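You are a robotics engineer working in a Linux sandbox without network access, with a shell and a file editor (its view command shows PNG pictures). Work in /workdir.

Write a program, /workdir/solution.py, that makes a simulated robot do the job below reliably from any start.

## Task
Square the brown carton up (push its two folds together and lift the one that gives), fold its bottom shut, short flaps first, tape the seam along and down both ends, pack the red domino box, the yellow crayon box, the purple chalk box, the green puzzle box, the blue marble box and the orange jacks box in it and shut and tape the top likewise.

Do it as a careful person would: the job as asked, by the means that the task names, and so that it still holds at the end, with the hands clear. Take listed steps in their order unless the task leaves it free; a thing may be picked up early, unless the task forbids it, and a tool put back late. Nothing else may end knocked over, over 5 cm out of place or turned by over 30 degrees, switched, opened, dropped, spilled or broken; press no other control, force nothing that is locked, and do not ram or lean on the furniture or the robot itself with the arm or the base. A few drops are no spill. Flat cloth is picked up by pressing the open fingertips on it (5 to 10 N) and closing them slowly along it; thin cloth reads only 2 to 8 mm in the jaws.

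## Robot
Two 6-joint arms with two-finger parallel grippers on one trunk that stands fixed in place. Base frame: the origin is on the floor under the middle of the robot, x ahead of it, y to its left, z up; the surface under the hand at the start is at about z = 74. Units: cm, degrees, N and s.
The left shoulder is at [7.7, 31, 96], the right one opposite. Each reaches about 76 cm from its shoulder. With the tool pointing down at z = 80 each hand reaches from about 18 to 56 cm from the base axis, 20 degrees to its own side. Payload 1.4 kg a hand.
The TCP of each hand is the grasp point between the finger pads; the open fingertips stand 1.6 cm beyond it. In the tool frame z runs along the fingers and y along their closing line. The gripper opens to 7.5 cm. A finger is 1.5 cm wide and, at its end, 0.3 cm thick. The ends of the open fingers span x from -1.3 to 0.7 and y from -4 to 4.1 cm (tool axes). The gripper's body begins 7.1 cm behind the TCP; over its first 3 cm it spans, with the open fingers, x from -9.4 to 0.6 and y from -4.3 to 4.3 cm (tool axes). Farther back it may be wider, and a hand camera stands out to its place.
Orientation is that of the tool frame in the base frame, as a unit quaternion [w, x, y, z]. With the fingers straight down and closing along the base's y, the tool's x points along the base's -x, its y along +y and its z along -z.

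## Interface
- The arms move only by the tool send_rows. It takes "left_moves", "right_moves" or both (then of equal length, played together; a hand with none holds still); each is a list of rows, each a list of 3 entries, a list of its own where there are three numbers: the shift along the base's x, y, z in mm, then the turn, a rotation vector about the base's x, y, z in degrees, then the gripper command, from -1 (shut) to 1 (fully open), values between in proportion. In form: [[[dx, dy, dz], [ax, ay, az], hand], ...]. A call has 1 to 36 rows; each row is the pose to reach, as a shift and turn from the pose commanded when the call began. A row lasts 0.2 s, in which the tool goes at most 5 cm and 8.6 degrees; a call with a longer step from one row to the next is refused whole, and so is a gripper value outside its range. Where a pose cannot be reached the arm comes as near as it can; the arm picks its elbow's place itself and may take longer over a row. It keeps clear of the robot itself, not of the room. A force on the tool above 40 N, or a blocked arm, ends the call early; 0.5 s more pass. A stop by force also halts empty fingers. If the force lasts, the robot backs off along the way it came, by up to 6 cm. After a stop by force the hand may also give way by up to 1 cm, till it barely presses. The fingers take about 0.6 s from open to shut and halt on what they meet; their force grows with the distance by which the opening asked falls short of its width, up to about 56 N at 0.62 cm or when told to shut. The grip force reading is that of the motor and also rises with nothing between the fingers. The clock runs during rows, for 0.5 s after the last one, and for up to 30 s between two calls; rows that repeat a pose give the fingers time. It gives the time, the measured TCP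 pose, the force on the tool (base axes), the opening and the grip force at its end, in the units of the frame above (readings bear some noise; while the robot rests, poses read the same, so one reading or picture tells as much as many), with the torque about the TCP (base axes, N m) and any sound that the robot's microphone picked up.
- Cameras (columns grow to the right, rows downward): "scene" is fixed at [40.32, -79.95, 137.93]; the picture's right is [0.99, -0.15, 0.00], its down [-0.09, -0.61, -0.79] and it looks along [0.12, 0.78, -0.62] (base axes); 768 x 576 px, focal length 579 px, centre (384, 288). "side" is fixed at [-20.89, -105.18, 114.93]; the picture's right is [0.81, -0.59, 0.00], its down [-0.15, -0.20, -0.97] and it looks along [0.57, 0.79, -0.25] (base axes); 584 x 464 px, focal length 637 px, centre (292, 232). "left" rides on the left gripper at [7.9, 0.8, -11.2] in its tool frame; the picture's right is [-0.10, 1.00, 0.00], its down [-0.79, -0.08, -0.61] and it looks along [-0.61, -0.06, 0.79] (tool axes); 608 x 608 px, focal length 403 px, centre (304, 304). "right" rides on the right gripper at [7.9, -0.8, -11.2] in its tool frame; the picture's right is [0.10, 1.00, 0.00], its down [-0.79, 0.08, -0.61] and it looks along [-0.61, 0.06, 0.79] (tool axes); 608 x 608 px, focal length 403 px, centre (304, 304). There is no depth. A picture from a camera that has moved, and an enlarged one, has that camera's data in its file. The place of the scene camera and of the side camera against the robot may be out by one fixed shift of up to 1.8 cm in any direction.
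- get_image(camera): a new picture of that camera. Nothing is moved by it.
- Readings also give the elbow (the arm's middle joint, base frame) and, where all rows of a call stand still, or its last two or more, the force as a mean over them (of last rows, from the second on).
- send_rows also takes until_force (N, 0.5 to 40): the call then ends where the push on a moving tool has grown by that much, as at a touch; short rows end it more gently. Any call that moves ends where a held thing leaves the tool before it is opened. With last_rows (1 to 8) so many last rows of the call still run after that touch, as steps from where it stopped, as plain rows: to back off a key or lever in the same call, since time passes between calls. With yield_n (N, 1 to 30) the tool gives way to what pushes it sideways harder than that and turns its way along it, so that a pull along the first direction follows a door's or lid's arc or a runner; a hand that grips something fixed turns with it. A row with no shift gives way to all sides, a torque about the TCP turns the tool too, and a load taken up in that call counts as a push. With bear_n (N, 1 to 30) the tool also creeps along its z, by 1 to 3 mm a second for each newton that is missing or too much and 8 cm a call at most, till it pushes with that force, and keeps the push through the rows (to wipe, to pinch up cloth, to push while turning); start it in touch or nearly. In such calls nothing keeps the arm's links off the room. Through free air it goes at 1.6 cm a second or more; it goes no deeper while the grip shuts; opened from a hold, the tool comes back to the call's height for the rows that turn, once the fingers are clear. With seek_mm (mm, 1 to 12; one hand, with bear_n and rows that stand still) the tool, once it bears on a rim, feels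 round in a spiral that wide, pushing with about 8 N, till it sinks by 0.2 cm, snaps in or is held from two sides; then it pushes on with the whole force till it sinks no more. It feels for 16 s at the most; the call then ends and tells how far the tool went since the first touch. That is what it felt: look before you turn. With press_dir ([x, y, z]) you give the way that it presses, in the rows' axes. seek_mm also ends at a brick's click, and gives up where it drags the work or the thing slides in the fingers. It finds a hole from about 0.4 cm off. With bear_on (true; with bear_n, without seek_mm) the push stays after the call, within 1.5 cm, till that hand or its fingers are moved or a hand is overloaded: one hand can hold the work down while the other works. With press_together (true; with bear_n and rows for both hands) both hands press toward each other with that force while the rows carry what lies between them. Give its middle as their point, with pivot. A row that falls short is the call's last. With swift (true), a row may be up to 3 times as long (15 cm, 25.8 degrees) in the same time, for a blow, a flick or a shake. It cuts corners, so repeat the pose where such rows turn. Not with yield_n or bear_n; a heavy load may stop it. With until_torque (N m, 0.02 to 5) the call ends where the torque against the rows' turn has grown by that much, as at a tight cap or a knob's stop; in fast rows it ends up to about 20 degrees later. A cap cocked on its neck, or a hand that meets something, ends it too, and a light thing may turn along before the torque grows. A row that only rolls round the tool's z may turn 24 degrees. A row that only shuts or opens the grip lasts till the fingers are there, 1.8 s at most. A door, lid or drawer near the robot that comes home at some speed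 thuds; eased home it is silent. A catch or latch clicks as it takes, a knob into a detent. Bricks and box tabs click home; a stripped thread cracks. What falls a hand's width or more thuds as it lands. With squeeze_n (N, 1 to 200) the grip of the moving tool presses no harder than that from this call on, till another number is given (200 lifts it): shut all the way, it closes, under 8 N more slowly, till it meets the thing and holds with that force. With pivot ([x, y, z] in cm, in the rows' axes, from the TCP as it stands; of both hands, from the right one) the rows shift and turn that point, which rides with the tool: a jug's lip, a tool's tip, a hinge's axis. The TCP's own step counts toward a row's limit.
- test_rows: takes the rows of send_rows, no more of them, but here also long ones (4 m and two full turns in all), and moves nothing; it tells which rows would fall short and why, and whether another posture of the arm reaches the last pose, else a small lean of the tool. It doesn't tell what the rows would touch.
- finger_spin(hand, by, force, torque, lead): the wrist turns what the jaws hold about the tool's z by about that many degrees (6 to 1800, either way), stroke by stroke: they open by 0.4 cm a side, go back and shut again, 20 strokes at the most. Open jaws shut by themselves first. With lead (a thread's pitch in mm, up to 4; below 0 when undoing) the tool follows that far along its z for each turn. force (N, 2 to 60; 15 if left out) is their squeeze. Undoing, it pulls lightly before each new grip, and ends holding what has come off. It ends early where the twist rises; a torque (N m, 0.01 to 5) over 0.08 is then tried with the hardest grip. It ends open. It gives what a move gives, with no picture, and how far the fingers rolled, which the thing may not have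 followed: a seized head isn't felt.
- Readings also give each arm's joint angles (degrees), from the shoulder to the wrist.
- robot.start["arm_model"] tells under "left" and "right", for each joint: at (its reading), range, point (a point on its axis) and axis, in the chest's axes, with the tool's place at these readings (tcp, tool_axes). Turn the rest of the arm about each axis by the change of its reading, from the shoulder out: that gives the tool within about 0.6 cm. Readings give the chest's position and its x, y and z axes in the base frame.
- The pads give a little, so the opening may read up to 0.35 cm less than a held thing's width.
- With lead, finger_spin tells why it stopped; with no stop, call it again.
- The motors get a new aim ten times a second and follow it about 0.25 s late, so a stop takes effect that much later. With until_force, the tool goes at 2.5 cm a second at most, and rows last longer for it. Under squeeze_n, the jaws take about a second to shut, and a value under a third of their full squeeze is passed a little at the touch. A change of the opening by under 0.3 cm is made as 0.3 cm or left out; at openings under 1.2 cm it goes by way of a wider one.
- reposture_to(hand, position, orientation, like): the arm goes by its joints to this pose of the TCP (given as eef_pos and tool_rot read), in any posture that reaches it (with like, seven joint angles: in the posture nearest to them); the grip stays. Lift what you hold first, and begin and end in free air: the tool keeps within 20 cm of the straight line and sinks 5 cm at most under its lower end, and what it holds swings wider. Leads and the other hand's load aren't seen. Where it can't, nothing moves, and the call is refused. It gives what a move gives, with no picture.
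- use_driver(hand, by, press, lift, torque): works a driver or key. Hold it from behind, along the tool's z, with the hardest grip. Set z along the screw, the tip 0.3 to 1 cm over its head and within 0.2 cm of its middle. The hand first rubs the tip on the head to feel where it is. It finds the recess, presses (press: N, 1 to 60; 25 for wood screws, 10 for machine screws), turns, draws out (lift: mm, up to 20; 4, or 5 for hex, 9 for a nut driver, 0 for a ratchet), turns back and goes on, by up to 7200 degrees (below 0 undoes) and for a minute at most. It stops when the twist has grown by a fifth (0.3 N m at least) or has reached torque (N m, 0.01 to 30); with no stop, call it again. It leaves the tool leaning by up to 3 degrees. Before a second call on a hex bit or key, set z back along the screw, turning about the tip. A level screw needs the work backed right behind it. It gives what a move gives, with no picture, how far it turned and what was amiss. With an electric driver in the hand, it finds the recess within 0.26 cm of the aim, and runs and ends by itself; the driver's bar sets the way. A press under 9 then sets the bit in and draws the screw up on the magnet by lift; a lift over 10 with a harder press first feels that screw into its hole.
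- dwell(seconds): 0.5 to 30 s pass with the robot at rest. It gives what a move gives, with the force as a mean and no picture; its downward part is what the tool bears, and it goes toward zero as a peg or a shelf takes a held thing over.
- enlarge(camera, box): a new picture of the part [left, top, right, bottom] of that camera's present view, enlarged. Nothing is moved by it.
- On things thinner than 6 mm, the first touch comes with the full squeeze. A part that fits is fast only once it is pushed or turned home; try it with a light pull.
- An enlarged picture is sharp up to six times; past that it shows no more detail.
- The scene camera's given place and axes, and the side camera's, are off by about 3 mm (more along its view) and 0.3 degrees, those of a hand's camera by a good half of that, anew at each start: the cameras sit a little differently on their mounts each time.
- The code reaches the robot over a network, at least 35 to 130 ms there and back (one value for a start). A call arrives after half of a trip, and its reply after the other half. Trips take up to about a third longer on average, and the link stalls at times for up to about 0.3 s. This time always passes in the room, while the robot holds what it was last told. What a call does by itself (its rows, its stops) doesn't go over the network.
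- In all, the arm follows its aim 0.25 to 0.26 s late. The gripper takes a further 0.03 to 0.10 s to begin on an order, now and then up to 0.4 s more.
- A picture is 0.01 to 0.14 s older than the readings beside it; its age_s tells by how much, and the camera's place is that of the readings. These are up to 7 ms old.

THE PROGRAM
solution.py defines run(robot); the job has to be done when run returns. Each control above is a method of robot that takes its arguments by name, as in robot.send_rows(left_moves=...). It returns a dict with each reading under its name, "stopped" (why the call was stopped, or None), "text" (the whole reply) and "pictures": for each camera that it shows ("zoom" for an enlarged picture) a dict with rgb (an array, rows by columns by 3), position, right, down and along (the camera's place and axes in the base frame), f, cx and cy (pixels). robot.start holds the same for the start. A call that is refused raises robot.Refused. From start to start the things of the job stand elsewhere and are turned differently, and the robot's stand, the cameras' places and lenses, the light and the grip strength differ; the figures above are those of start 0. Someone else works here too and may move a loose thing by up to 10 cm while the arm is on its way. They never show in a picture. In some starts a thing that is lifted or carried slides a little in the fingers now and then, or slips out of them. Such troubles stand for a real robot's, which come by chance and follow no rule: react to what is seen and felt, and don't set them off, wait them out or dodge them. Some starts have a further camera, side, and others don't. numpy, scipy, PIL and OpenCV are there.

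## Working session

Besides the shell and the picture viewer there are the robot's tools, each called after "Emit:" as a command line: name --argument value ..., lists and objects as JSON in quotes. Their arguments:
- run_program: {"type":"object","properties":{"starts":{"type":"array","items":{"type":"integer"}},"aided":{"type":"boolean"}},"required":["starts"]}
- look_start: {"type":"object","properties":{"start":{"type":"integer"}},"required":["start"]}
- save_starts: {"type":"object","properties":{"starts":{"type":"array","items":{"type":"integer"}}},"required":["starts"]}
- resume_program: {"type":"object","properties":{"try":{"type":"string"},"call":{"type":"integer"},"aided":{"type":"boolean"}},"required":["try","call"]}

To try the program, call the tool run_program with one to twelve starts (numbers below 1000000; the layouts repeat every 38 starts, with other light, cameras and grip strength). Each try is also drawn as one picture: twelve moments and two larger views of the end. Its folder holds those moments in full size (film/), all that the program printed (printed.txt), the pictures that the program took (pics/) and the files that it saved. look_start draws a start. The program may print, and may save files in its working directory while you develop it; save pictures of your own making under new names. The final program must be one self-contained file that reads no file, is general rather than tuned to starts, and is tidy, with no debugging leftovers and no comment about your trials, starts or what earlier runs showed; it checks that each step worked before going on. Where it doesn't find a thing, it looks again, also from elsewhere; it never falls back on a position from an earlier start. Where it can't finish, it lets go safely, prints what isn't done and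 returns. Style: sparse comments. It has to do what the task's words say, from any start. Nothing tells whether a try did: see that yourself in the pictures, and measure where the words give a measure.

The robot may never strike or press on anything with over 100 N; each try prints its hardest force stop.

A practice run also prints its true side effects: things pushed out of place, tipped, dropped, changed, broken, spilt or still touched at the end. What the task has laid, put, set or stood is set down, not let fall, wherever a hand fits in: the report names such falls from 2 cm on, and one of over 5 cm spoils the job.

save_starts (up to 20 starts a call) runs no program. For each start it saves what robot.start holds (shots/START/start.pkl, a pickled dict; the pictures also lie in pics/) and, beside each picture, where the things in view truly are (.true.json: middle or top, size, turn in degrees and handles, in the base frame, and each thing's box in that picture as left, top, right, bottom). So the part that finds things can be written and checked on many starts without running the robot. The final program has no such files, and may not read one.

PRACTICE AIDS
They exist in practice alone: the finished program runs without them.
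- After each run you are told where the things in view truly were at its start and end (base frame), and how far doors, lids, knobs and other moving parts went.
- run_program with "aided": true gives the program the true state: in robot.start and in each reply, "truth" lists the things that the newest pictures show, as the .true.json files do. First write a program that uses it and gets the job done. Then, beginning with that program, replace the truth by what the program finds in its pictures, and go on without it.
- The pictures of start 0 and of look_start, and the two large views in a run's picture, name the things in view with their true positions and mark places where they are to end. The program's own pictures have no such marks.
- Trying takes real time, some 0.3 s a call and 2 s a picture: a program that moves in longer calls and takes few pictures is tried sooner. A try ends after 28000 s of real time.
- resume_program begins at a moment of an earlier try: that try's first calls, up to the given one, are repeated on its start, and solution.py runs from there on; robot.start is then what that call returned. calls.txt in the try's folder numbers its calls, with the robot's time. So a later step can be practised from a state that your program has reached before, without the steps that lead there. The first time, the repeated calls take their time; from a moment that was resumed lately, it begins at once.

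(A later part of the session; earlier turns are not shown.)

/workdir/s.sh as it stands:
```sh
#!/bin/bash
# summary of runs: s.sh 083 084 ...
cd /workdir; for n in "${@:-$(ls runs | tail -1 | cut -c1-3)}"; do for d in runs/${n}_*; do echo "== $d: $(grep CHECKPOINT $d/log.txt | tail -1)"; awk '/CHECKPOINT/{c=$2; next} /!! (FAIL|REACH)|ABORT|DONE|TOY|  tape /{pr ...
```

Emit:
run_program --starts '[32,16,31,34,35,36,37,0]' --aided true

```text
start 32: the program ran to its end; ended at 2682 s after 1701 calls; force stops 0; side effects: none; picture: runs/117_start32/film.png
truly, at the start (base frame, cm): brown carton middle [42.2, -19.6, 74.2], turned 3.0 degrees; red domino box middle [34.8, 7.6, 75.7], turned -53.0 degrees; brown carton inside top [42.4, -23.5, 81.8], turned 3.0 degrees; yellow crayon box middle [51.7, 6.2, 75.1], turned 123.0 degrees; purple chalk box middle [63.7, -0.3, 75.3], turned -178.0 degrees; green puzzle box middle [63.2, 11.6, 75.8], turned 89.0 degrees; blue marble box middle [42.3, 24.3, 75.8], turned 13.0 degrees; orange jacks box middle [66.2, 25.5, 75.5], turned 32.0 degrees; brown carton left wall middle [38.7, -19.7, 74.8], turned to 2.0 degrees (shut 90.0, open 0.0); brown carton left top flap middle [38.3, -11.7, 74.8], turned to 0.0 degrees (shut 90.0, open 0.0); brown carton left bottom flap middle [39.1, -27.7, 74.8], turned to 0.0 degrees (shut 90.0, open 0.0); brown carton front top flap middle [41.8, -11.2, 74.2], turned to 0.0 degrees (shut 90.0, open 0.0); brown carton front bottom flap middle [42.6, -27.9, 74.2], turned to 0.0 degrees (shut 90.0, open 0.0); brown carton back wall middle [57.2, -18.9, 75.1], turned to 178.0 degrees (shut 90.0, open 0.0); brown carton back top flap middle [56.8, -10.5, 75.1],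 turned to 0.0 degrees (shut 90.0, open 0.0); brown carton back bottom flap middle [57.6, -27.3, 75.1], turned to 0.0 degrees (shut 90.0, open 0.0)
truly, at the end (base frame, cm): brown carton middle [50.4, -12.9, 78.7], turned -88.0 degrees; red domino box middle [39.7, -17.4, 76.4], turned -90.0 degrees; brown carton inside top [42.8, -13.1, 74.8], turned -88.0 degrees; yellow crayon box middle [47.0, -17.7, 75.8], turned -89.0 degrees; purple chalk box middle [45.2, -8.7, 76.0], turned -85.0 degrees; green puzzle box middle [39.5, -8.1, 76.5], turned 96.0 degrees; blue marble box middle [46.4, -13.5, 78.9], turned 94.0 degrees; orange jacks box middle [39.9, -13.3, 79.7], turned 93.0 degrees; red tape gun middle [49.5, -49.7, 76.9], turned 11.0 degrees; brown carton right wall middle [43.0, -24.1, 78.7], turned to 91.0 degrees (shut 90.0, open 0.0); brown carton right top flap middle [43.0, -20.3, 82.9], turned to 90.0 degrees (shut 90.0, open 0.0); brown carton right bottom flap middle [43.0, -20.3, 74.5], turned to 89.7 degrees (shut 90.0, open 0.0); brown carton back top flap middle [38.9, -12.9, 83.3], turned to 90.1 degrees (shut 90.0, open 0.0); brown carton front top flap middle [46.6, -13.0, 83.3], turned to 90.3 degrees (shut 90.0, open 0.0); brown carton back wall middle [35.1, -13.0, 78.7], turned to 89.0 degrees (shut 90.0, open 0.0); brown carton back bottom flap middle [38.9, -12.9, 74.2], turned to 90.0 degrees (shut 90.0, open 0.0)
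truly, parts that move: brown carton left wall turns from 90 (shut) to 0 (open) degrees: 2 at the start, 2 to 135 on the way, 91 at the end; brown carton left top flap turns from 90 (shut) to 0 (open) degrees: 0 at the start, 0 to 125.9 on the way, 90 at the end; brown carton left bottom flap turns from 90 (shut) to 0 (open) degrees: 0 at the start, 0 to 124.3 on the way, 89.7 at the end; brown carton front top flap turns from 90 (shut) to 0 (open) degrees: 0 at the start, -11.9 to 90.3 on the way, 90.3 at the end; brown carton front bottom flap turns from 90 (shut) to 0 (open) degrees: 0 at the start, -1.3 to 90.3 on the way, 90 at the end; brown carton back wall turns from 90 (shut) to 0 (open) degrees: 178 at the start, 45 to 178 on the way, 89 at the end; brown carton back top flap turns from 90 (shut) to 0 (open) degrees: 0 at the start, -10.8 to 90.4 on the way, 90.1 at the end; brown carton back bottom flap turns from 90 (shut) to 0 (open) degrees: 0 at the start, -2.9 to 90.3 on the way, 90 at the end

start 16: the program ran to its end; ended at 1901 s after 1281 calls; force stops 0; side effects: none; picture: runs/117_start16/film.png
truly, at the start (base frame, cm): red domino box middle [30.2, 3.6, 75.7], turned 127.0 degrees; brown carton inside top [23.5, -20.2, 81.8], turned -81.0 degrees; yellow crayon box middle [26.0, 18.4, 75.1], turned -28.0 degrees; purple chalk box middle [56.8, 9.6, 75.3], turned 17.0 degrees; green puzzle box middle [56.1, 28.6, 75.8], turned 104.0 degrees; blue marble box middle [42.8, 15.6, 75.8], turned -76.0 degrees; orange jacks box middle [35.1, 32.0, 75.5], turned 172.0 degrees; brown carton left top flap middle [34.7, -14.9, 74.8], turned to 0.0 degrees (shut 90.0, open 0.0); brown carton front top flap middle [35.7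, -18.3, 74.2], turned to 0.0 degrees (shut 90.0, open 0.0); brown carton left wall middle [26.8, -16.1, 74.8], turned to 2.0 degrees (shut 90.0, open 0.0); pink gift tray middle [40.0, 62.8, 76.5], turned -90.0 degrees; brown carton back top flap middle [38.0, -33.1, 75.1], turned to 0.0 degrees (shut 90.0, open 0.0); brown carton left bottom flap middle [18.9, -17.4, 74.8], turned to 0.0 degrees (shut 90.0, open 0.0); brown carton back wall middle [29.8, -34.4, 75.1], turned to 178.0 degrees (shut 90.0, open 0.0); brown carton front bottom flap middle [19.1, -20.9, 74.2], turned to 0.0 degrees (shut 90.0, open 0.0); brown carton right top flap middle [38.2, -36.6, 74.4], turned to -0.0 degrees (shut 90.0, open 0.0)
truly, at the end (base frame, cm): brown carton middle [51.6, -14.0, 78.7], turned -92.0 degrees; red domino box middle [40.4, -17.8, 76.4], turned -95.0 degrees; brown carton inside top [44.0, -13.7, 74.8], turned -92.0 degrees; yellow crayon box middle [47.0, -18.8, 75.8], turned -95.0 degrees; purple chalk box middle [46.6, -9.7, 76.0], turned 87.0 degrees; green puzzle box middle [40.4, -8.8, 76.5], turned 86.0 degrees; blue marble box middle [47.6, -14.7, 78.9], turned -87.0 degrees; orange jacks box middle [40.9, -14.0, 79.7], turned -91.0 degrees; brown carton left top flap middle [44.1, -6.1, 82.9], turned to 90.0 degrees (shut 90.0, open 0.0); brown carton left wall middle [44.4, -2.3, 78.7], turned to 91.4 degrees (shut 90.0, open 0.0); brown carton back top flap middle [40.1, -13.2, 83.3], turned to 90.1 degrees (shut 90.0, open 0.0); brown carton back wall middle [36.3, -13.0, 78.7], turned to 88.6 degrees (shut 90.0, open 0.0); brown carton left bottom flap middle [44.1, -6.1, 74.5], turned to 89.7 degrees (shut 90.0, open 0.0); brown carton front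 top flap middle [47.8, -13.8, 83.3], turned to 90.3 degrees (shut 90.0, open 0.0); red tape gun middle [41.3, -60.7, 76.9], turned 19.0 degrees; brown carton back bottom flap middle [40.1, -13.2, 74.2], turned to 90.0 degrees (shut 90.0, open 0.0)
truly, parts that move: brown carton left top flap turns from 90 (shut) to 0 (open) degrees: 0 at the start, 0 to 123 on the way, 90 at the end; brown carton front top flap turns from 90 (shut) to 0 (open) degrees: 0 at the start, -1.5 to 90.3 on the way, 90.3 at the end; brown carton left wall turns from 90 (shut) to 0 (open) degrees: 2 at the start, 2 to 135 on the way, 91.4 at the end; brown carton back top flap turns from 90 (shut) to 0 (open) degrees: 0 at the start, -1.7 to 90.3 on the way, 90.1 at the end; brown carton left bottom flap turns from 90 (shut) to 0 (open) degrees: 0 at the start, 0 to 118.7 on the way, 89.7 at the end; brown carton back wall turns from 90 (shut) to 0 (open) degrees: 178 at the start, 52.7 to 178 on the way, 88.6 at the end; brown carton front bottom flap turns from 90 (shut) to 0 (open) degrees: 0 at the start, -1.5 to 90.3 on the way, 90 at the end; brown carton right top flap turns from 90 (shut) to 0 (open) degrees: -0 at the start, -1.5 to 107.3 on the way, 90 at the end

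start 31: the program ran to its end; ended at 381 s after 212 calls; force stops 0; side effects: none; picture: runs/117_start31/film.png
truly, at the start (base frame, cm): brown carton middle [47.6, 16.1, 74.2], turned -39.0 degrees; red domino box middle [28.1, 31.7, 75.7], turned 60.0 degrees; brown carton inside top [45.1, 13.0, 81.8], turned -39.0 degrees; yellow crayon box middle [47.6, 54.9, 75.1], turned -134.0 degrees; purple chalk box middle [42.7, 37.5, 75.3], turned 9.0 degrees; green puzzle box middle [30.3, 53.7, 75.8], turned 17.0 degrees; blue marble box middle [24.3, 42.3, 75.8], turned 105.0 degrees; orange jacks box middle [38.0, 47.0, 75.5], turned 27.0 degrees; brown carton left bottom flap middle [39.9, 12.1, 74.8], turned to 0.0 degrees (shut 90.0, open 0.0); brown carton front bottom flap middle [42.3, 9.6, 74.2], turned to 0.0 degrees (shut 90.0, open 0.0); brown carton left wall middle [44.9, 18.3, 74.8], turned to 2.0 degrees (shut 90.0, open 0.0); brown carton back bottom flap middle [54.0, 0.1, 75.1], turned to 0.0 degrees (shut 90.0, open 0.0); brown carton left top flap middle [49.9, 24.5, 74.8], turned to 0.0 degrees (shut 90.0, open 0.0); brown carton right bottom flap middle [57.0, -1.8, 74.4], turned to -0.0 degrees (shut 90.0, open 0.0); brown carton front top flap middle [52.9, 22.6, 74.2], turned to 0.0 degrees (shut 90.0, open 0.0); brown carton back wall middle [59.3, 6.6, 75.1], turned to 178.0 degrees (shut 90.0, open 0.0)
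truly, at the end (base frame, cm): red domino box middle [28.1, 31.7, 75.7], turned 60.0 degrees; brown carton inside top [74.6, -2.4, 7.8], turned -153.0 degrees; yellow crayon box middle [47.6, 54.9, 75.1], turned -134.0 degrees; purple chalk box middle [42.7, 37.5, 75.3], turned 9.0 degrees; green puzzle box middle [30.3, 53.7, 75.8], turned 17.0 degrees; blue marble box middle [24.3, 42.3, 75.8], turned 105.0 degrees; orange jacks box middle [38.0, 47.0, 75.5], turned 27.0 degrees
truly, parts that move: brown carton left bottom flap turns from 90 (shut) to 0 (open) degrees: 0 at the start, 0 to 0 on the way, 0 at the end; brown carton front bottom flap turns from 90 (shut) to 0 (open) degrees: 0 at the start, 0 to 0 on the way, 0 at the end; brown carton left wall turns from 90 (shut) to 0 (open) degrees: 2 at the start, 2 to 2 on the way, 2 at the end; brown carton back bottom flap turns from 90 (shut) to 0 (open) degrees: 0 at the start, 0 to 0 on the way, 0 at the end; brown carton left top flap turns from 90 (shut) to 0 (open) degrees: 0 at the start, 0 to 0 on the way, 0 at the end; brown carton right bottom flap turns from 90 (shut) to 0 (open) degrees: -0 at the start, -0 to -0 on the way, -0 at the end; brown carton front top flap turns from 90 (shut) to 0 (open) degrees: 0 at the start, 0 to 0 on the way, 0 at the end; brown carton back wall turns from 90 (shut) to 0 (open) degrees: 178 at the start, 178 to 178 on the way, 178 at the end

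start 34: the program ran to its end; ended at 2352 s after 1536 calls; force stops 0; side effects: none; picture: runs/117_start34/film.png
truly, at the start (base frame, cm): brown carton middle [43.6, -15.3, 74.2], turned -93.0 degrees; red domino box middle [33.1, 4.8, 75.7], turned -121.0 degrees; brown carton inside top [39.7, -15.1, 81.8], turned -93.0 degrees; yellow crayon box middle [59.0, 6.5, 75.1], turned 13.0 degrees; purple chalk box middle [47.9, 6.7, 75.3], turned -111.0 degrees; green puzzle box middle [39.4, 20.4, 75.8], turned 97.0 degrees; blue marble box middle [30.3, 19.4, 75.8], turned -144.0 degrees; orange jacks box middle [53.2, 23.8, 75.5], turned 31.0 degrees; brown carton left bottom flap middle [35.8, -11.4, 74.8], turned to 0.0 degrees (shut 90.0, open 0.0); brown carton front bottom flap middle [35.2, -14.9, 74.2], turned to 0.0 degrees (shut 90.0, open 0.0); brown carton left wall middle [43.8, -11.8, 74.8], turned to 2.0 degrees (shut 90.0, open 0.0); brown carton back bottom flap middle [34.4, -29.8, 75.1], turned to 0.0 degrees (shut 90.0, open 0.0); brown carton left top flap middle [51.8, -12.3, 74.8], turned to 0.0 degrees (shut 90.0, open 0.0); brown carton back wall middle [42.8, -30.3, 75.1], turned to 178.0 degrees (shut 90.0, open 0.0); brown carton right bottom flap middle [34.6, -33.4, 74.4], turned to -0.0 degrees (shut 90.0, open 0.0); brown carton front top flap middle [52.0, -15.8, 74.2], turned to 0.0 degrees (shut 90.0, open 0.0)
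truly, at the end (base frame, cm): brown carton middle [50.5, -12.7, 78.7], turned -91.0 degrees; red domino box middle [39.1, -17.5, 76.4], turned 89.0 degrees; brown carton inside top [42.9, -12.6, 74.8], turned -91.0 degrees; yellow crayon box middle [46.3, -17.7, 75.8], turned -91.0 degrees; purple chalk box middle [46.2, -8.6, 76.1], turned -90.0 degrees; green puzzle box middle [39.4, -8.4, 76.5], turned 90.0 degrees; blue marble box middle [46.5, -13.7, 78.9], turned -90.0 degrees; orange jacks box middle [40.0, -12.9, 79.7], turned 88.0 degrees; brown carton left top flap middle [43.1, -5.5, 82.9], turned to 90.0 degrees (shut 90.0, open 0.0); brown carton left wall middle [43.1, -1.7, 78.7], turned to 87.6 degrees (shut 90.0, open 0.0); brown carton right top flap middle [42.6, -20.3, 82.9], turned to 90.0 degrees (shut 90.0, open 0.0); brown carton back top flap middle [39.0, -13.1, 83.3], turned to 90.2 degrees (shut 90.0, open 0.0); brown carton front top flap middle [46.7, -12.7, 83.3], turned to 90.3 degrees (shut 90.0, open 0.0); brown carton right wall middle [42.6, -24.1, 78.7], turned to 87.6 degrees (shut 90.0, open 0.0); brown carton back wall middle [35.2, -13.1, 78.7], turned to 92.4 degrees (shut 90.0, open 0.0); brown carton left bottom flap middle [43.1, -5.5, 74.5], turned to 89.7 degrees (shut 90.0, open 0.0)
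truly, parts that move: brown carton left bottom flap turns from 90 (shut) to 0 (open) degrees: 0 at the start, 0 to 130.5 on the way, 89.7 at the end; brown carton front bottom flap turns from 90 (shut) to 0 (open) degrees: 0 at the start, -1.5 to 90.3 on the way, 90 at the end; brown carton left wall turns from 90 (shut) to 0 (open) degrees: 2 at the start, 2 to 135 on the way, 87.6 at the end; brown carton back bottom flap turns from 90 (shut) to 0 (open) degrees: 0 at the start, -0.1 to 90.3 on the way, 90 at the end; brown carton left top flap turns from 90 (shut) to 0 (open) degrees: 0 at the start, 0 to 125.8 on the way, 90 at the end; brown carton back wall turns from 90 (shut) to 0 (open) degrees: 178 at the start, 55.8 to 178 on the way, 92.4 at the end; brown carton right bottom flap turns from 90 (shut) to 0 (open) degrees: -0 at the start, -0 to 122.8 on the way, 89.7 at the end; brown carton front top flap turns from 90 (shut) to 0 (open) degrees: 0 at the start, -12.8 to 90.3 on the way, 90.3 at the end

start 35: the program ran to its end; ended at 2123 s after 1338 calls; force stops 0; side effects: none; picture: runs/117_start35/film.png
truly, at the start (base frame, cm): brown carton middle [46.8, -29.0, 74.2], turned -109.0 degrees; red domino box middle [31.4, -2.0, 75.7], turned 18.0 degrees; brown carton inside top [43.0, -27.8, 81.8], turned -109.0 degrees; yellow crayon box middle [62.4, 18.3, 75.1], turned -66.0 degrees; purple chalk box middle [63.7, -3.6, 75.3], turned 107.0 degrees; green puzzle box middle [43.3, -8.4, 75.8], turned -168.0 degrees; blue marble box middle [48.7, 11.2, 75.8], turned 54.0 degrees; orange jacks box middle [34.8, 16.9, 75.5], turned 83.0 degrees; brown carton front bottom flap middle [38.9, -26.4, 74.2], turned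 to 0.0 degrees (shut 90.0, open 0.0); brown carton back bottom flap middle [34.1, -40.6, 75.1], turned to 0.0 degrees (shut 90.0, open 0.0); brown carton left bottom flap middle [40.3, -23.2, 74.8], turned to 0.0 degrees (shut 90.0, open 0.0); brown carton back wall middle [42.0, -43.2, 75.1], turned to 178.0 degrees (shut 90.0, open 0.0); brown carton right bottom flap middle [33.3, -44.0, 74.4], turned to -0.0 degrees (shut 90.0, open 0.0); brown carton left wall middle [47.9, -25.7, 74.8], turned to 2.0 degrees (shut 90.0, open 0.0); brown carton right wall middle [40.9, -46.6, 74.4], turned to 2.0 degrees (shut 90.0, open 0.0); pink gift tray middle [45.0, 52.8, 76.5], turned -90.0 degrees
truly, at the end (base frame, cm): brown carton middle [51.0, -13.4, 78.7], turned -92.0 degrees; red domino box middle [39.6, -17.6, 76.4], turned -94.0 degrees; brown carton inside top [43.4, -13.1, 74.8], turned -92.0 degrees; yellow crayon box middle [46.9, -18.2, 75.8], turned 88.0 degrees; purple chalk box middle [45.9, -9.0, 76.1], turned 86.0 degrees; green puzzle box middle [39.5, -8.1, 76.5], turned -92.0 degrees; blue marble box middle [47.6, -14.2, 78.9], turned 94.0 degrees; orange jacks box middle [40.2, -12.7, 79.7], turned 90.0 degrees; brown carton right top flap middle [43.2, -20.3, 82.9], turned to 90.0 degrees (shut 90.0, open 0.0); brown carton right wall middle [42.9, -24.1, 78.7], turned to 91.3 degrees (shut 90.0, open 0.0); brown carton back top flap middle [39.5, -12.6, 83.3], turned to 90.1 degrees (shut 90.0, open 0.0); brown carton front top flap middle [47.2, -13.3, 83.3], turned to 90.3 degrees (shut 90.0, open 0.0); brown carton back wall middle [35.7, -12.5, 78.7], turned to 88.7 degrees (shut 90.0, open 0.0); brown carton right bottom flap middle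 [43.2, -20.3, 74.5], turned to 89.7 degrees (shut 90.0, open 0.0); brown carton left top flap middle [43.6, -5.6, 82.9], turned to 90.0 degrees (shut 90.0, open 0.0); brown carton back bottom flap middle [39.5, -12.6, 74.2], turned to 90.0 degrees (shut 90.0, open 0.0)
truly, parts that move: brown carton front bottom flap turns from 90 (shut) to 0 (open) degrees: 0 at the start, -1.4 to 90.3 on the way, 90 at the end; brown carton back bottom flap turns from 90 (shut) to 0 (open) degrees: 0 at the start, -1.1 to 90.3 on the way, 90 at the end; brown carton left bottom flap turns from 90 (shut) to 0 (open) degrees: 0 at the start, 0 to 120.5 on the way, 89.7 at the end; brown carton back wall turns from 90 (shut) to 0 (open) degrees: 178 at the start, 55.3 to 178 on the way, 88.7 at the end; brown carton right bottom flap turns from 90 (shut) to 0 (open) degrees: -0 at the start, -0 to 123.6 on the way, 89.7 at the end; brown carton left wall turns from 90 (shut) to 0 (open) degrees: 2 at the start, 2 to 135 on the way, 91.3 at the end; brown carton right wall turns from 90 (shut) to 0 (open) degrees: 2 at the start, 2 to 135 on the way, 91.3 at the end; brown carton front top flap turns from 90 (shut) to 0 (open) degrees: 0 at the start, -1.3 to 90.3 on the way, 90.3 at the end

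start 36: the program ran to its end; ended at 2560 s after 1644 calls; force stops 0; side effects: none; picture: runs/117_start36/film.png
truly, at the start (base frame, cm): brown carton middle [44.6, -26.9, 74.2], turned -66.0 degrees; red domino box middle [41.6, 11.4, 75.7], turned -14.0 degrees; brown carton inside top [41.0, -28.6, 81.8], turned -66.0 degrees; yellow crayon box middle [48.7, -1.6, 75.1], turned -42.0 degrees; purple chalk box middle [71.3, -13.4, 75.3], turned -4.0 degrees; green puzzle box middle [56.4, 12.0, 75.8], turned 67.0 degrees; blue marble box middle [59.4, -9.7, 75.8], turned -174.0 degrees; orange jacks box middle [74.3, 7.8, 75.5], turned 28.0 degrees; brown carton left bottom flap middle [35.9, -27.0, 74.8], turned to 0.0 degrees (shut 90.0, open 0.0); brown carton front bottom flap middle [37.0, -30.4, 74.2], turned to 0.0 degrees (shut 90.0, open 0.0); brown carton left wall middle [43.2, -23.7, 74.8], turned to 2.0 degrees (shut 90.0, open 0.0); brown carton back bottom flap middle [43.1, -44.1, 75.1], turned to 0.0 degrees (shut 90.0, open 0.0); brown carton left top flap middle [50.4, -20.4, 74.8], turned to 0.0 degrees (shut 90.0, open 0.0); brown carton back wall middle [50.8, -40.6, 75.1], turned to 178.0 degrees (shut 90.0, open 0.0); brown carton front top flap middle [52.3, -23.5, 74.2], turned to 0.0 degrees (shut 90.0, open 0.0); brown carton right bottom flap middle [44.9, -47.1, 74.4], turned to -0.0 degrees (shut 90.0, open 0.0)
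truly, at the end (base frame, cm): brown carton middle [52.3, -13.1, 78.7], turned -91.0 degrees; red domino box middle [40.6, -17.2, 76.4], turned -92.0 degrees; brown carton inside top [44.6, -13.0, 74.8], turned -91.0 degrees; yellow crayon box middle [47.7, -17.6, 75.8], turned 82.0 degrees; purple chalk box middle [47.7, -8.3, 76.1], turned 84.0 degrees; green puzzle box middle [41.6, -7.9, 76.5], turned 87.0 degrees; blue marble box middle [47.7, -13.8, 78.9], turned -89.0 degrees; orange jacks box middle [41.1, -13.6, 79.7], turned 90.0 degrees; red tape gun middle [56.9, -70.3, 76.9], turned 3.0 degrees
truly, parts that move: brown carton left bottom flap turns from 90 (shut) to 0 (open) degrees: 0 at the start, 0 to 118.8 on the way, 89.7 at the end; brown carton front bottom flap turns from 90 (shut) to 0 (open) degrees: 0 at the start, -1.3 to 90.3 on the way, 90 at the end; brown carton left wall turns from 90 (shut) to 0 (open) degrees: 2 at the start, 2 to 135 on the way, 91.3 at the end; brown carton back bottom flap turns from 90 (shut) to 0 (open) degrees: 0 at the start, -0.8 to 90.3 on the way, 90 at the end; brown carton left top flap turns from 90 (shut) to 0 (open) degrees: 0 at the start, 0 to 126 on the way, 90 at the end; brown carton back wall turns from 90 (shut) to 0 (open) degrees: 178 at the start, 56.1 to 178 on the way, 88.6 at the end; brown carton front top flap turns from 90 (shut) to 0 (open) degrees: 0 at the start, -11 to 90.3 on the way, 90.3 at the end; brown carton right bottom flap turns from 90 (shut) to 0 (open) degrees: -0 at the start, -0 to 130.5 on the way, 89.7 at the end

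start 37: the program ran to its end; ended at 2186 s after 1404 calls; force stops 0; side effects: none; picture: runs/117_start37/film.png
truly, at the start (base frame, cm): red domino box middle [35.8, 23.1, 75.7], turned 4.0 degrees; brown carton inside top [44.5, -19.5, 81.8], turned -90.0 degrees; yellow crayon box middle [63.4, 21.7, 75.1], turned -172.0 degrees; purple chalk box middle [66.4, 1.4, 75.3], turned -144.0 degrees; green puzzle box middle [67.7, 12.2, 75.8], turned 152.0 degrees; blue marble box middle [50.2, 15.6, 75.8], turned -82.0 degrees; orange jacks box middle [47.6, -1.8, 75.5], turned 105.0 degrees; brown carton left bottom flap middle [40.5, -16.0, 74.8], turned to 0.0 degrees (shut 90.0, open 0.0); brown carton front bottom flap middle [40.1, -19.5, 74.2], turned to 0.0 degrees (shut 90.0, open 0.0); brown carton left wall middle [48.5, -16.0, 74.8], turned to 2.0 degrees (shut 90.0, open 0.0); brown carton back bottom flap middle [40.1, -34.5, 75.1], turned to 0.0 degrees (shut 90.0, open 0.0); pink gift tray middle [50.0, 57.8, 76.5], turned -90.0 degrees; brown carton right bottom flap middle [40.5, -38.0, 74.4], turned to -0.0 degrees (shut 90.0, open 0.0); brown carton left top flap middle [56.5, -16.0, 74.8], turned to 0.0 degrees (shut 90.0, open 0.0); brown carton back wall middle [48.5, -34.5, 75.1], turned to 178.0 degrees (shut 90.0, open 0.0); brown carton front top flap middle [56.9, -19.5, 74.2], turned to 0.0 degrees (shut 90.0, open 0.0)
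truly, at the end (base frame, cm): brown carton middle [51.4, -13.2, 78.7], turned -90.0 degrees; red domino box middle [40.2, -17.6, 76.4], turned -90.0 degrees; brown carton inside top [43.7, -13.2, 74.8], turned -90.0 degrees; yellow crayon box middle [47.7, -17.9, 75.8], turned 80.0 degrees; purple chalk box middle [46.8, -8.6, 76.0], turned -93.0 degrees; green puzzle box middle [40.3, -7.7, 76.5], turned 83.0 degrees; blue marble box middle [47.7, -14.0, 78.9], turned -88.0 degrees; orange jacks box middle [41.1, -13.2, 79.7], turned -91.0 degrees; brown carton left top flap middle [43.6, -5.7, 82.9], turned to 90.0 degrees (shut 90.0, open 0.0); brown carton left wall middle [43.7, -1.9, 78.7], turned to 90.7 degrees (shut 90.0, open 0.0); brown carton back top flap middle [39.8, -13.0, 83.3], turned to 90.2 degrees (shut 90.0, open 0.0); brown carton left bottom flap middle [43.6, -5.7, 74.5], turned to 89.7 degrees (shut 90.0, open 0.0); brown carton back wall middle [36.0, -13.0, 78.7], turned to 89.3 degrees (shut 90.0, open 0.0); brown carton front top flap middle [47.6, -13.2, 83.3], turned to 90.3 degrees (shut 90.0, open 0.0); brown carton back bottom flap middle [39.8, -13.0, 74.2], turned to 90.0 degrees (shut 90.0, open 0.0); brown carton right top flap middle [43.8, -20.5, 82.9], turned to 90.0 degrees (shut 90.0, open 0.0)
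truly, parts that move: brown carton left bottom flap turns from 90 (shut) to 0 (open) degrees: 0 at the start, 0 to 125.2 on the way, 89.7 at the end; brown carton front bottom flap turns from 90 (shut) to 0 (open) degrees: 0 at the start, -1.2 to 90.3 on the way, 90 at the end; brown carton left wall turns from 90 (shut) to 0 (open) degrees: 2 at the start, 2 to 135 on the way, 90.7 at the end; brown carton back bottom flap turns from 90 (shut) to 0 (open) degrees: 0 at the start, 0 to 90.3 on the way, 90 at the end; brown carton right bottom flap turns from 90 (shut) to 0 (open) degrees: -0 at the start, -0 to 122.1 on the way, 89.7 at the end; brown carton left top flap turns from 90 (shut) to 0 (open) degrees: 0 at the start, -0.7 to 123.2 on the way, 90 at the end; brown carton back wall turns from 90 (shut) to 0 (open) degrees: 178 at the start, 51.2 to 178 on the way, 89.3 at the end; brown carton front top flap turns from 90 (shut) to 0 (open) degrees: 0 at the start, -1.4 to 90.3 on the way, 90.3 at the end

start 0: the program ran to its end; ended at 2132 s after 1435 calls; force stops 0; side effects: none; picture: runs/117_start0/film.png
truly, at the start (base frame, cm): brown carton middle [49.4, -17.4, 74.2], turned -98.0 degrees; red domino box middle [37.5, 9.6, 75.7], turned -49.0 degrees; brown carton inside top [45.4, -16.8, 81.8], turned -98.0 degrees; yellow crayon box middle [51.6, 4.5, 75.1], turned -126.0 degrees; purple chalk box middle [56.7, 30.0, 75.3], turned 27.0 degrees; green puzzle box middle [37.5, 21.0, 75.8], turned -34.0 degrees; blue marble box middle [53.7, 18.2, 75.8], turned -5.0 degrees; orange jacks box middle [64.0, 5.9, 75.5], turned -16.0 degrees; brown carton left bottom flap middle [41.9, -12.7, 74.8], turned to 0.0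 degrees (shut 90.0, open 0.0); brown carton front bottom flap middle [41.1, -16.2, 74.2], turned to 0.0 degrees (shut 90.0, open 0.0); brown carton left wall middle [49.9, -13.9, 74.8], turned to 2.0 degrees (shut 90.0, open 0.0); brown carton back bottom flap middle [38.9, -31.0, 75.1], turned to 0.0 degrees (shut 90.0, open 0.0); brown carton right bottom flap middle [38.8, -34.5, 74.4], turned to -0.0 degrees (shut 90.0, open 0.0); brown carton back wall middle [47.2, -32.2, 75.1], turned to 178.0 degrees (shut 90.0, open 0.0); brown carton left top flap middle [57.8, -15.0, 74.8], turned to 0.0 degrees (shut 90.0, open 0.0); pink gift tray middle [50.0, 62.8, 76.5], turned -90.0 degrees
truly, at the end (base frame, cm): brown carton middle [51.4, -13.5, 78.7], turned -89.0 degrees; red domino box middle [40.6, -18.1, 76.4], turned 88.0 degrees; brown carton inside top [43.7, -13.6, 74.8], turned -89.0 degrees; yellow crayon box middle [47.2, -18.4, 75.8], turned 87.0 degrees; purple chalk box middle [46.6, -9.1, 76.0], turned 92.0 degrees; green puzzle box middle [39.9, -8.4, 76.5], turned 91.0 degrees; blue marble box middle [47.3, -14.0, 78.9], turned 94.0 degrees; orange jacks box middle [40.5, -13.4, 79.7], turned 91.0 degrees; brown carton left top flap middle [43.5, -6.1, 82.9], turned to 90.0 degrees (shut 90.0, open 0.0); brown carton back top flap middle [39.8, -13.3, 83.3], turned to 90.2 degrees (shut 90.0, open 0.0); brown carton left wall middle [43.5, -2.2, 78.7], turned to 91.0 degrees (shut 90.0, open 0.0); brown carton back wall middle [36.0, -13.4, 78.7], turned to 89.0 degrees (shut 90.0, open 0.0); brown carton front top flap middle [47.6, -13.5, 83.3], turned to 90.3 degrees (shut 90.0, open 0.0); brown carton left bottom flap middle [43.5, -6.1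, 74.5], turned to 89.7 degrees (shut 90.0, open 0.0); brown carton right top flap middle [43.9, -20.8, 82.9], turned to 90.0 degrees (shut 90.0, open 0.0); brown carton back bottom flap middle [39.8, -13.3, 74.2], turned to 90.0 degrees (shut 90.0, open 0.0)
truly, parts that move: brown carton left bottom flap turns from 90 (shut) to 0 (open) degrees: 0 at the start, 0 to 129.4 on the way, 89.7 at the end; brown carton front bottom flap turns from 90 (shut) to 0 (open) degrees: 0 at the start, -1.5 to 90.3 on the way, 90 at the end; brown carton left wall turns from 90 (shut) to 0 (open) degrees: 2 at the start, 2 to 135 on the way, 91 at the end; brown carton back bottom flap turns from 90 (shut) to 0 (open) degrees: 0 at the start, -1 to 90.3 on the way, 90 at the end; brown carton right bottom flap turns from 90 (shut) to 0 (open) degrees: -0 at the start, -0 to 126.3 on the way, 89.7 at the end; brown carton back wall turns from 90 (shut) to 0 (open) degrees: 178 at the start, 58.3 to 178 on the way, 89 at the end; brown carton left top flap turns from 90 (shut) to 0 (open) degrees: 0 at the start, 0 to 125.3 on the way, 90 at the end; brown carton right wall turns from 90 (shut) to 0 (open) degrees: 2 at the start, 2 to 135 on the way, 91 at the end
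```

```bash
cd /workdir && EX='TOY' ./s.sh 117
```

```text
== runs/117_start0: CHECKPOINT end call 1430 t 2122.8 real 2180
  [stand]  tape [ 6.3 15.3] rips 9 True
  [turned]  tape [ 6.3 21.3] rips 8 True
  [purple]  !! FAIL take:1297>plan:1349 the green has moved
  [orange]  tape [ 6.8 16.3] rips 10 True
  [turned2]  tape [ 6.8 21.3] rips 10 True
  [end]DONE
== runs/117_start16: CHECKPOINT end call 1275 t 1886.3 real 1966
  [stand]  tape [ 6.3 16.3] rips 9 True
  [turned]  tape [ 6.3 21.3] rips 9 True
  [yellow]  !! FAIL take:1297>plan:1349 the purple has moved
  [orange]  tape [ 6.8 16.3] rips 11 True
  [turned2]  tape [ 6.8 21.3] rips 10 True
  [end]DONE
== runs/117_start31: CHECKPOINT room call 124 t 198.7 real 170
  [room]  !! FAIL lay_out:1522>see_carton:1179 the carton is not to be seen as it should be
  [room]  !! FAIL recover:2479>see_carton:1179 the carton is not to be seen as it should be
  [room]  !! FAIL recover:2479>see_carton:1179 the carton is not to be seen as it should be
  [room]  !! FAIL recover:2479>see_carton:1179 the carton is not to be seen as it should be
  [room]  !! FAIL recover:2479>see_carton:1179 the carton is not to be seen as it should be
  [room]ABORT Failure('the carton is not to be seen as it should be') [('main', 2751), ('_persisting', 2737), ('persist', 2503), ('g', 2731), ('<lambda>', 2736), ('recover', 2479), ('
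== runs/117_start32: CHECKPOINT end call 1696 t 2672.9 real 2590
  [survey]  !! FAIL take:1297>plan:1349 the red has moved
  [survey]  !! FAIL release:1336>send:728 left hand would fall short: row 2, 3 (row 2: the arm would meet the robot's body; short by 0.3 cm an
  [survey]  !! FAIL let_go:1391>send:728 left hand would fall short: row 1, 2, 3 (row 1: the arm would meet the robot's body; short by 0.6 cm
  [survey]  !! FAIL back_off:840>send:728 left hand would fall short: row 1, 2, 3, 4, 5, 6, 7 (row 1: the arm would meet the robot's body; sho
  [survey]  !! FAIL put:1360>send:728 left hand would fall short: row 1, 2, 4, 5, 6, 7 (row 1: the arm would meet the robot's body; short 
  [survey]  !! FAIL back_off:840>send:728 left hand would fall short: row 1, 2, 3, 4, 5, 6, 7 (row 1: the arm would meet the robot's body; sho
  [survey]  !! FAIL back_off:840>send:728 left hand would fall short: row 1 (row 1: the arm would meet the robot's body; short by 0.8 cm and 1
  [survey]  !! FAIL back_off:840>send:728 left hand would fall short: row 1 (row 1: the arm would meet the robot's body; short by 0.7 cm and 1
  [stand]  tape [ 6.3 15.3] rips 9 True
  [turned]  tape [ 6.8 21.3] rips 8 True
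  [orange]  tape [ 6.8 14.3] rips 10 True
  [turned2]  tape [ 6.8 21.3] rips 10 True
  [end]DONE
== runs/117_start34: CHECKPOINT end call 1531 t 2342.1 real 2375
  [stand]  tape [ 6.3 15.8] rips 8 True
  [turned]  tape [ 6.3 21.3] rips 9 True
  [orange]  tape [ 6.8 16.3] rips 11 True
  [turned2]  tape [ 6.8 21.3] rips 10 True
  [end]DONE
== runs/117_start35: CHECKPOINT end call 1332 t 2106.6 real 2146
  [stand]  tape [ 6.3 15.8] rips 9 True
  [turned]  tape [ 6.3 21.3] rips 9 True
  [yellow]  !! FAIL take:1297>plan:1349 the purple has moved
  [orange]  tape [ 6.8 16.3] rips 11 True
  [turned2]  tape [ 6.8 21.3] rips 10 True
  [end]DONE
== runs/117_start36: CHECKPOINT end call 1638 t 2546.2 real 2445
  [stand]  tape [ 5.8 16.3] rips 9 True
  [turned]  tape [ 6.3 21.3] rips 9 True
  [red]  !! FAIL take:1297>plan:1349 the yellow has moved
  [orange]  !! FAIL pick_gun:1746>take:1321 stopped in row 6 (right hand): the held thing left the tool; the commanded pose is now the measured 
  [orange]  tape [ 6.8 16.3] rips 10 True
  [turned2]  tape [ 6.8 21.3] rips 11 True
  [end]DONE
== runs/117_start37: CHECKPOINT end call 1398 t 2173.9 real 2206
  [stand]  tape [ 6.3 16.3] rips 11 True
  [turned]  tape [ 6.3 21.3] rips 8 True
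  [orange]  tape [ 6.8 16.3] rips 11 True
  [turned2]  tape [ 6.8 21.3] rips 11 True
  [end]DONE
```

View /workdir/runs/117_start31/film.png

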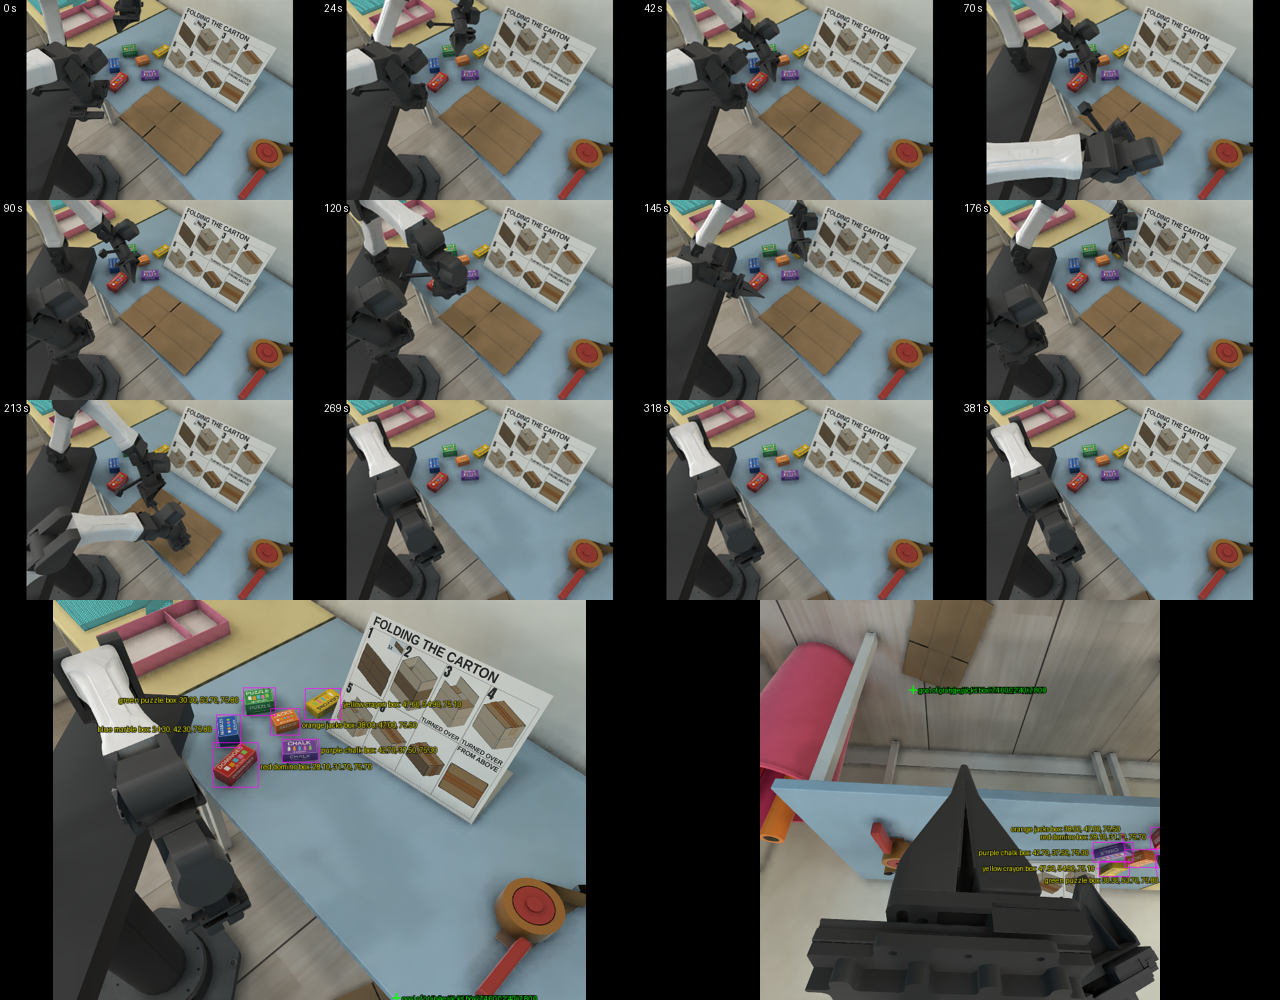

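```bash
cd /workdir && head -20 runs/117_start31/log.txt | cut -c1-400; sed -n '/^12[0-9] /,/^17[0-9] /p' runs/117_start31/trace.txt | cut -c1-200 | head -40; ls runs/117_start31 | head -60 | tr '\n' ' '
```

```text
  found carton 0 (53.2,12.3,-39) None
  cal slllllllrrrrs [0 3 2 1 3 2 2 2 1 2 3 1 0] (54.3,12.0,-39) [-0.9 -0.1 -0.2  0.9 -2.7 -2.3] [ 0.7 -0.1 -0.4 -7.7  1.2  0.7]
  found carton 0 (54.3,12.0,-39) None
  cal sllllllllrrrrrrrrs [0 3 1 1 1 1 1 1 2 2 1 1 2 2 2 2 2 0] (54.3,11.8,-39) [-1.  -0.   0.1  0.7 -3.  -2.4] [ 0.4 -0.  -0.1 -8.3  1.3  0.3]
CHECKPOINT cal call 108 t 174.2 real 149
  found yellow  (48.5,55.4,47) ([47.6, 54.9, 75.1], -134.0, 0)
   carton(54.3,11.8,-39) sign(66.6,33.6,52) gun(89.9,-0.1,46) red(28.9,32.1,60)e[0.8 0.4]0 yellow(48.5,55.4,47)e[0.9 0.5]1 purple(43.6,37.9,8)e[0.9 0.4]-1 green(31.1,54.2,16)e[0.8 0.5]-1 blue(25.1,42.8,105)e[0.8 0.5]0 orange(38.8,47.5,26)e[0.8 0.5]-1
CHECKPOINT survey call 124 t 198.7 real 170
   carton(54.3,11.8,-39) sign(66.6,33.6,52) gun(89.9,-0.1,46) red(28.9,32.1,60)e[0.8 0.4]0 yellow(48.5,55.4,47)e[0.9 0.5]1 purple(43.6,37.9,8)e[0.9 0.4]-1 green(31.1,54.2,16)e[0.8 0.5]-1 blue(25.1,42.8,105)e[0.8 0.5]0 orange(38.8,47.5,26)e[0.8 0.5]-1
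  spot [ 43. -13.]
CHECKPOINT room call 124 t 198.7 real 170
  !! FAIL lay_out:1522>see_carton:1179 the carton is not to be seen as it should be
  !! FAIL recover:2479>see_carton:1179 the carton is not to be seen as it should be
  !! FAIL recover:2479>see_carton:1179 the carton is not to be seen as it should be
  !! FAIL recover:2479>see_carton:1179 the carton is not to be seen as it should be
  !! FAIL recover:2479>see_carton:1179 the carton is not to be seen as it should be
ABORT Failure('the carton is not to be seen as it should be') [('main', 2751), ('_persisting', 2737), ('persist', 2503), ('g', 2731), ('<lambda>', 2736), ('recover', 2479), ('_seen', 2632), ('see_carton', 1179), ('expect', 38)]
  TRUE abort - wall None 
120 glance:1106>travel:907 l [28.  23.5 96.8] e[0.2 0.1 0. ] r1 w0.0
123 search:1145>jaws:848 l [28.  23.5 96.8] e[ 0.1  0.1 -0. ] r1 w0.0 r [ 26.3 -50.9  93.2] e[ 0.3  0.1 -0.1] r1 w0.0
126 lay_out:1518>jaws:848 l [27.9 23.5 96.8] e[ 0.1  0.1 -0. ] r1 w0.0 r [ 26.3 -50.9  93.2] e[ 0.2  0.1 -0.1] r1 w0.0
127 approach:1494>travel:907 l [45.3 16.6 79.2] e[-0.4 -0.1 -0.3] r1 w0.0
129 approach:1494>travel:907 r [61.6  7.8 80.1] e[-0.1  0.4  0.6] r0 w0.0
136 lay_out:1520>drag:1436 l [45.5 16.6 76.1] e[-0.2 -0.1 -0.1] r1 w0.0 r [61.5  7.6 76.2] e[-0.2  0.2 -0. ] r0 w0.0
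138 drag:1437>settle:822 l [45.5 16.8 76. ] e[-0.2  0.  -0.2] r0 w0.0 r [61.8  7.5 76.1] e[ 0.1  0.1 -0.1] r0 w0.0
140 lay_out:1520>drag:1438 l [45.3 17.  74.9] e[-0.4  0.3  0. ] r1 w0.0 p[-0. -0. -4.] r [61.6  7.3 75.3] e[-0.1 -0.1  0.4] r0 w0.0 p[-0. -0. -4.]
144 lay_out:1520>drag:1439 l [ 44.6 -12.7  73.3] e[-0.8  1.4 -1.7] r4 w0.0 p[-0. -0. -4.] r [ 46.4 -32.3  72.5] e[-2.   0.2 -2.4] r5 w0.0 p[-0. -0. -4.]
145 lay_out:1520>drag:1441 l [ 45.5 -14.1  73.1] e[-0.8  1.4 -1.8] r4 w0.0 p[-0. -0. -4.] r [ 48.6 -32.7  72.8] e[-1.9 -0.  -2.2] r5 w0.0 p[-0. -0. -4.]
146 lay_out:1520>drag:1442 l [ 43.8 -11.8  71.3] e[-1.6  2.3 -3.6] r7 w0.0 p[-0. -0. -4.] r [ 46.3 -32.3  72.4] e[-2.2  0.2 -2.5] r6 w0.0 p[-0. -0. -4.]
147 lay_out:1520>drag:1443 l [ 45.6 -13.6  78.4] e[ 0.2  0.5 -1. ] r1 w0.0 r [ 48.3 -32.3  78.7] e[-0.2  0.2 -0.7] r1 w0.0
148 stand_back:934>travel:907 l [ 31.3  16.3 100.5] e[-0.1 -0.2  0.1] r0 w0.0
149 stand_back:934>travel:907 r [ 31.1 -30.  100.8] e[-0.4 -0.1 -0.1] r0 w0.0
151 glance:1106>travel:907 l [ 37.2 -11.1  93.9] e[-0.1 -0.2  0.1] r1 w0.0
154 glance:1106>travel:907 r [ 35.3 -34.9  93.8] e[ 0.3  0.2 -0.1] r0 w0.0
158 let_go:1388>jaws:848 l [ 37.2 -11.1  94. ] e[-0.1 -0.2  0.1] r1 w0.0
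159 recover:2469>let_go:1391 l [ 37.2 -11.2  94.2] e[-0.  -0.   0.2] r0 w0.0
160 let_go:1388>jaws:848 r [ 35.3 -34.9  93.7] e[ 0.2  0.2 -0.2] r0 w0.0
161 recover:2469>let_go:1391 r [ 35.3 -34.7  93.4] e[ 0.1  0.2 -0.2] r1 w0.0
162 stand_back:934>travel:907 l [ 31.4  16.4 100.5] e[ 0.  -0.   0.1] r1 w0.0
164 glance:1106>travel:907 l [ 37.4 -11.   93.9] e[ 0.  -0.1  0.1] r1 w0.0
167 glance:1106>travel:907 r [ 34.9 -34.9  93.6] e[-0.2  0.2 -0.2] r1 w0.0
171 let_go:1388>jaws:848 l [ 37.4 -11.2  94. ] e[ 0.1 -0.3  0.1] r1 w0.0
cal.ck calls.txt film film.png joints.pk log.txt pics printed.txt room.ck s001_search_scene.pk s001_search_scene.png s002_calibrate_scene.pk s002_calibrate_scene.png s003_calibrate_scene.pk s003_calibrate_scene.png s004_calibrate_left.pk s004_calibrate_left.png s005_calibrate_left.pk s005_calibrate_left.png s006_calibrate_left.pk s006_calibrate_left.png s007_calibrate_left.pk s007_calibrate_left.png s008_calibrate_left.pk s008_calibrate_left.png s009_calibrate_left.pk s009_calibrate_left.png s010_calibrate_left.pk s010_calibrate_left.png s011_calibrate_left.pk s011_calibrate_left.png s012_calibrate_right.pk s012_calibrate_right.png s013_calibrate_right.pk s013_calibrate_right.png s014_calibrate_right.pk s014_calibrate_right.png s015_calibrate_right.pk s015_calibrate_right.png s016_calibrate_right.pk s016_calibrate_right.png s017_calibrate_right.pk s017_calibrate_right.png s018_calibrate_right.pk s018_calibrate_right.png s019_calibrate_right.pk s019_calibrate_right.png s020_calibrate_scene.pk s020_calibrate_scene.png s021_search_scene.pk s021_search_scene.png s022_calibrate_scene.pk s022_calibrate_scene.png s023_calibrate_scene.pk s023_calibrate_scene.png s024_calibrate_left.pk s024_calibrate_left.png s025_calibrate_left.pk s025_calibrate_left.png s026_calibrate_left.pk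 
```

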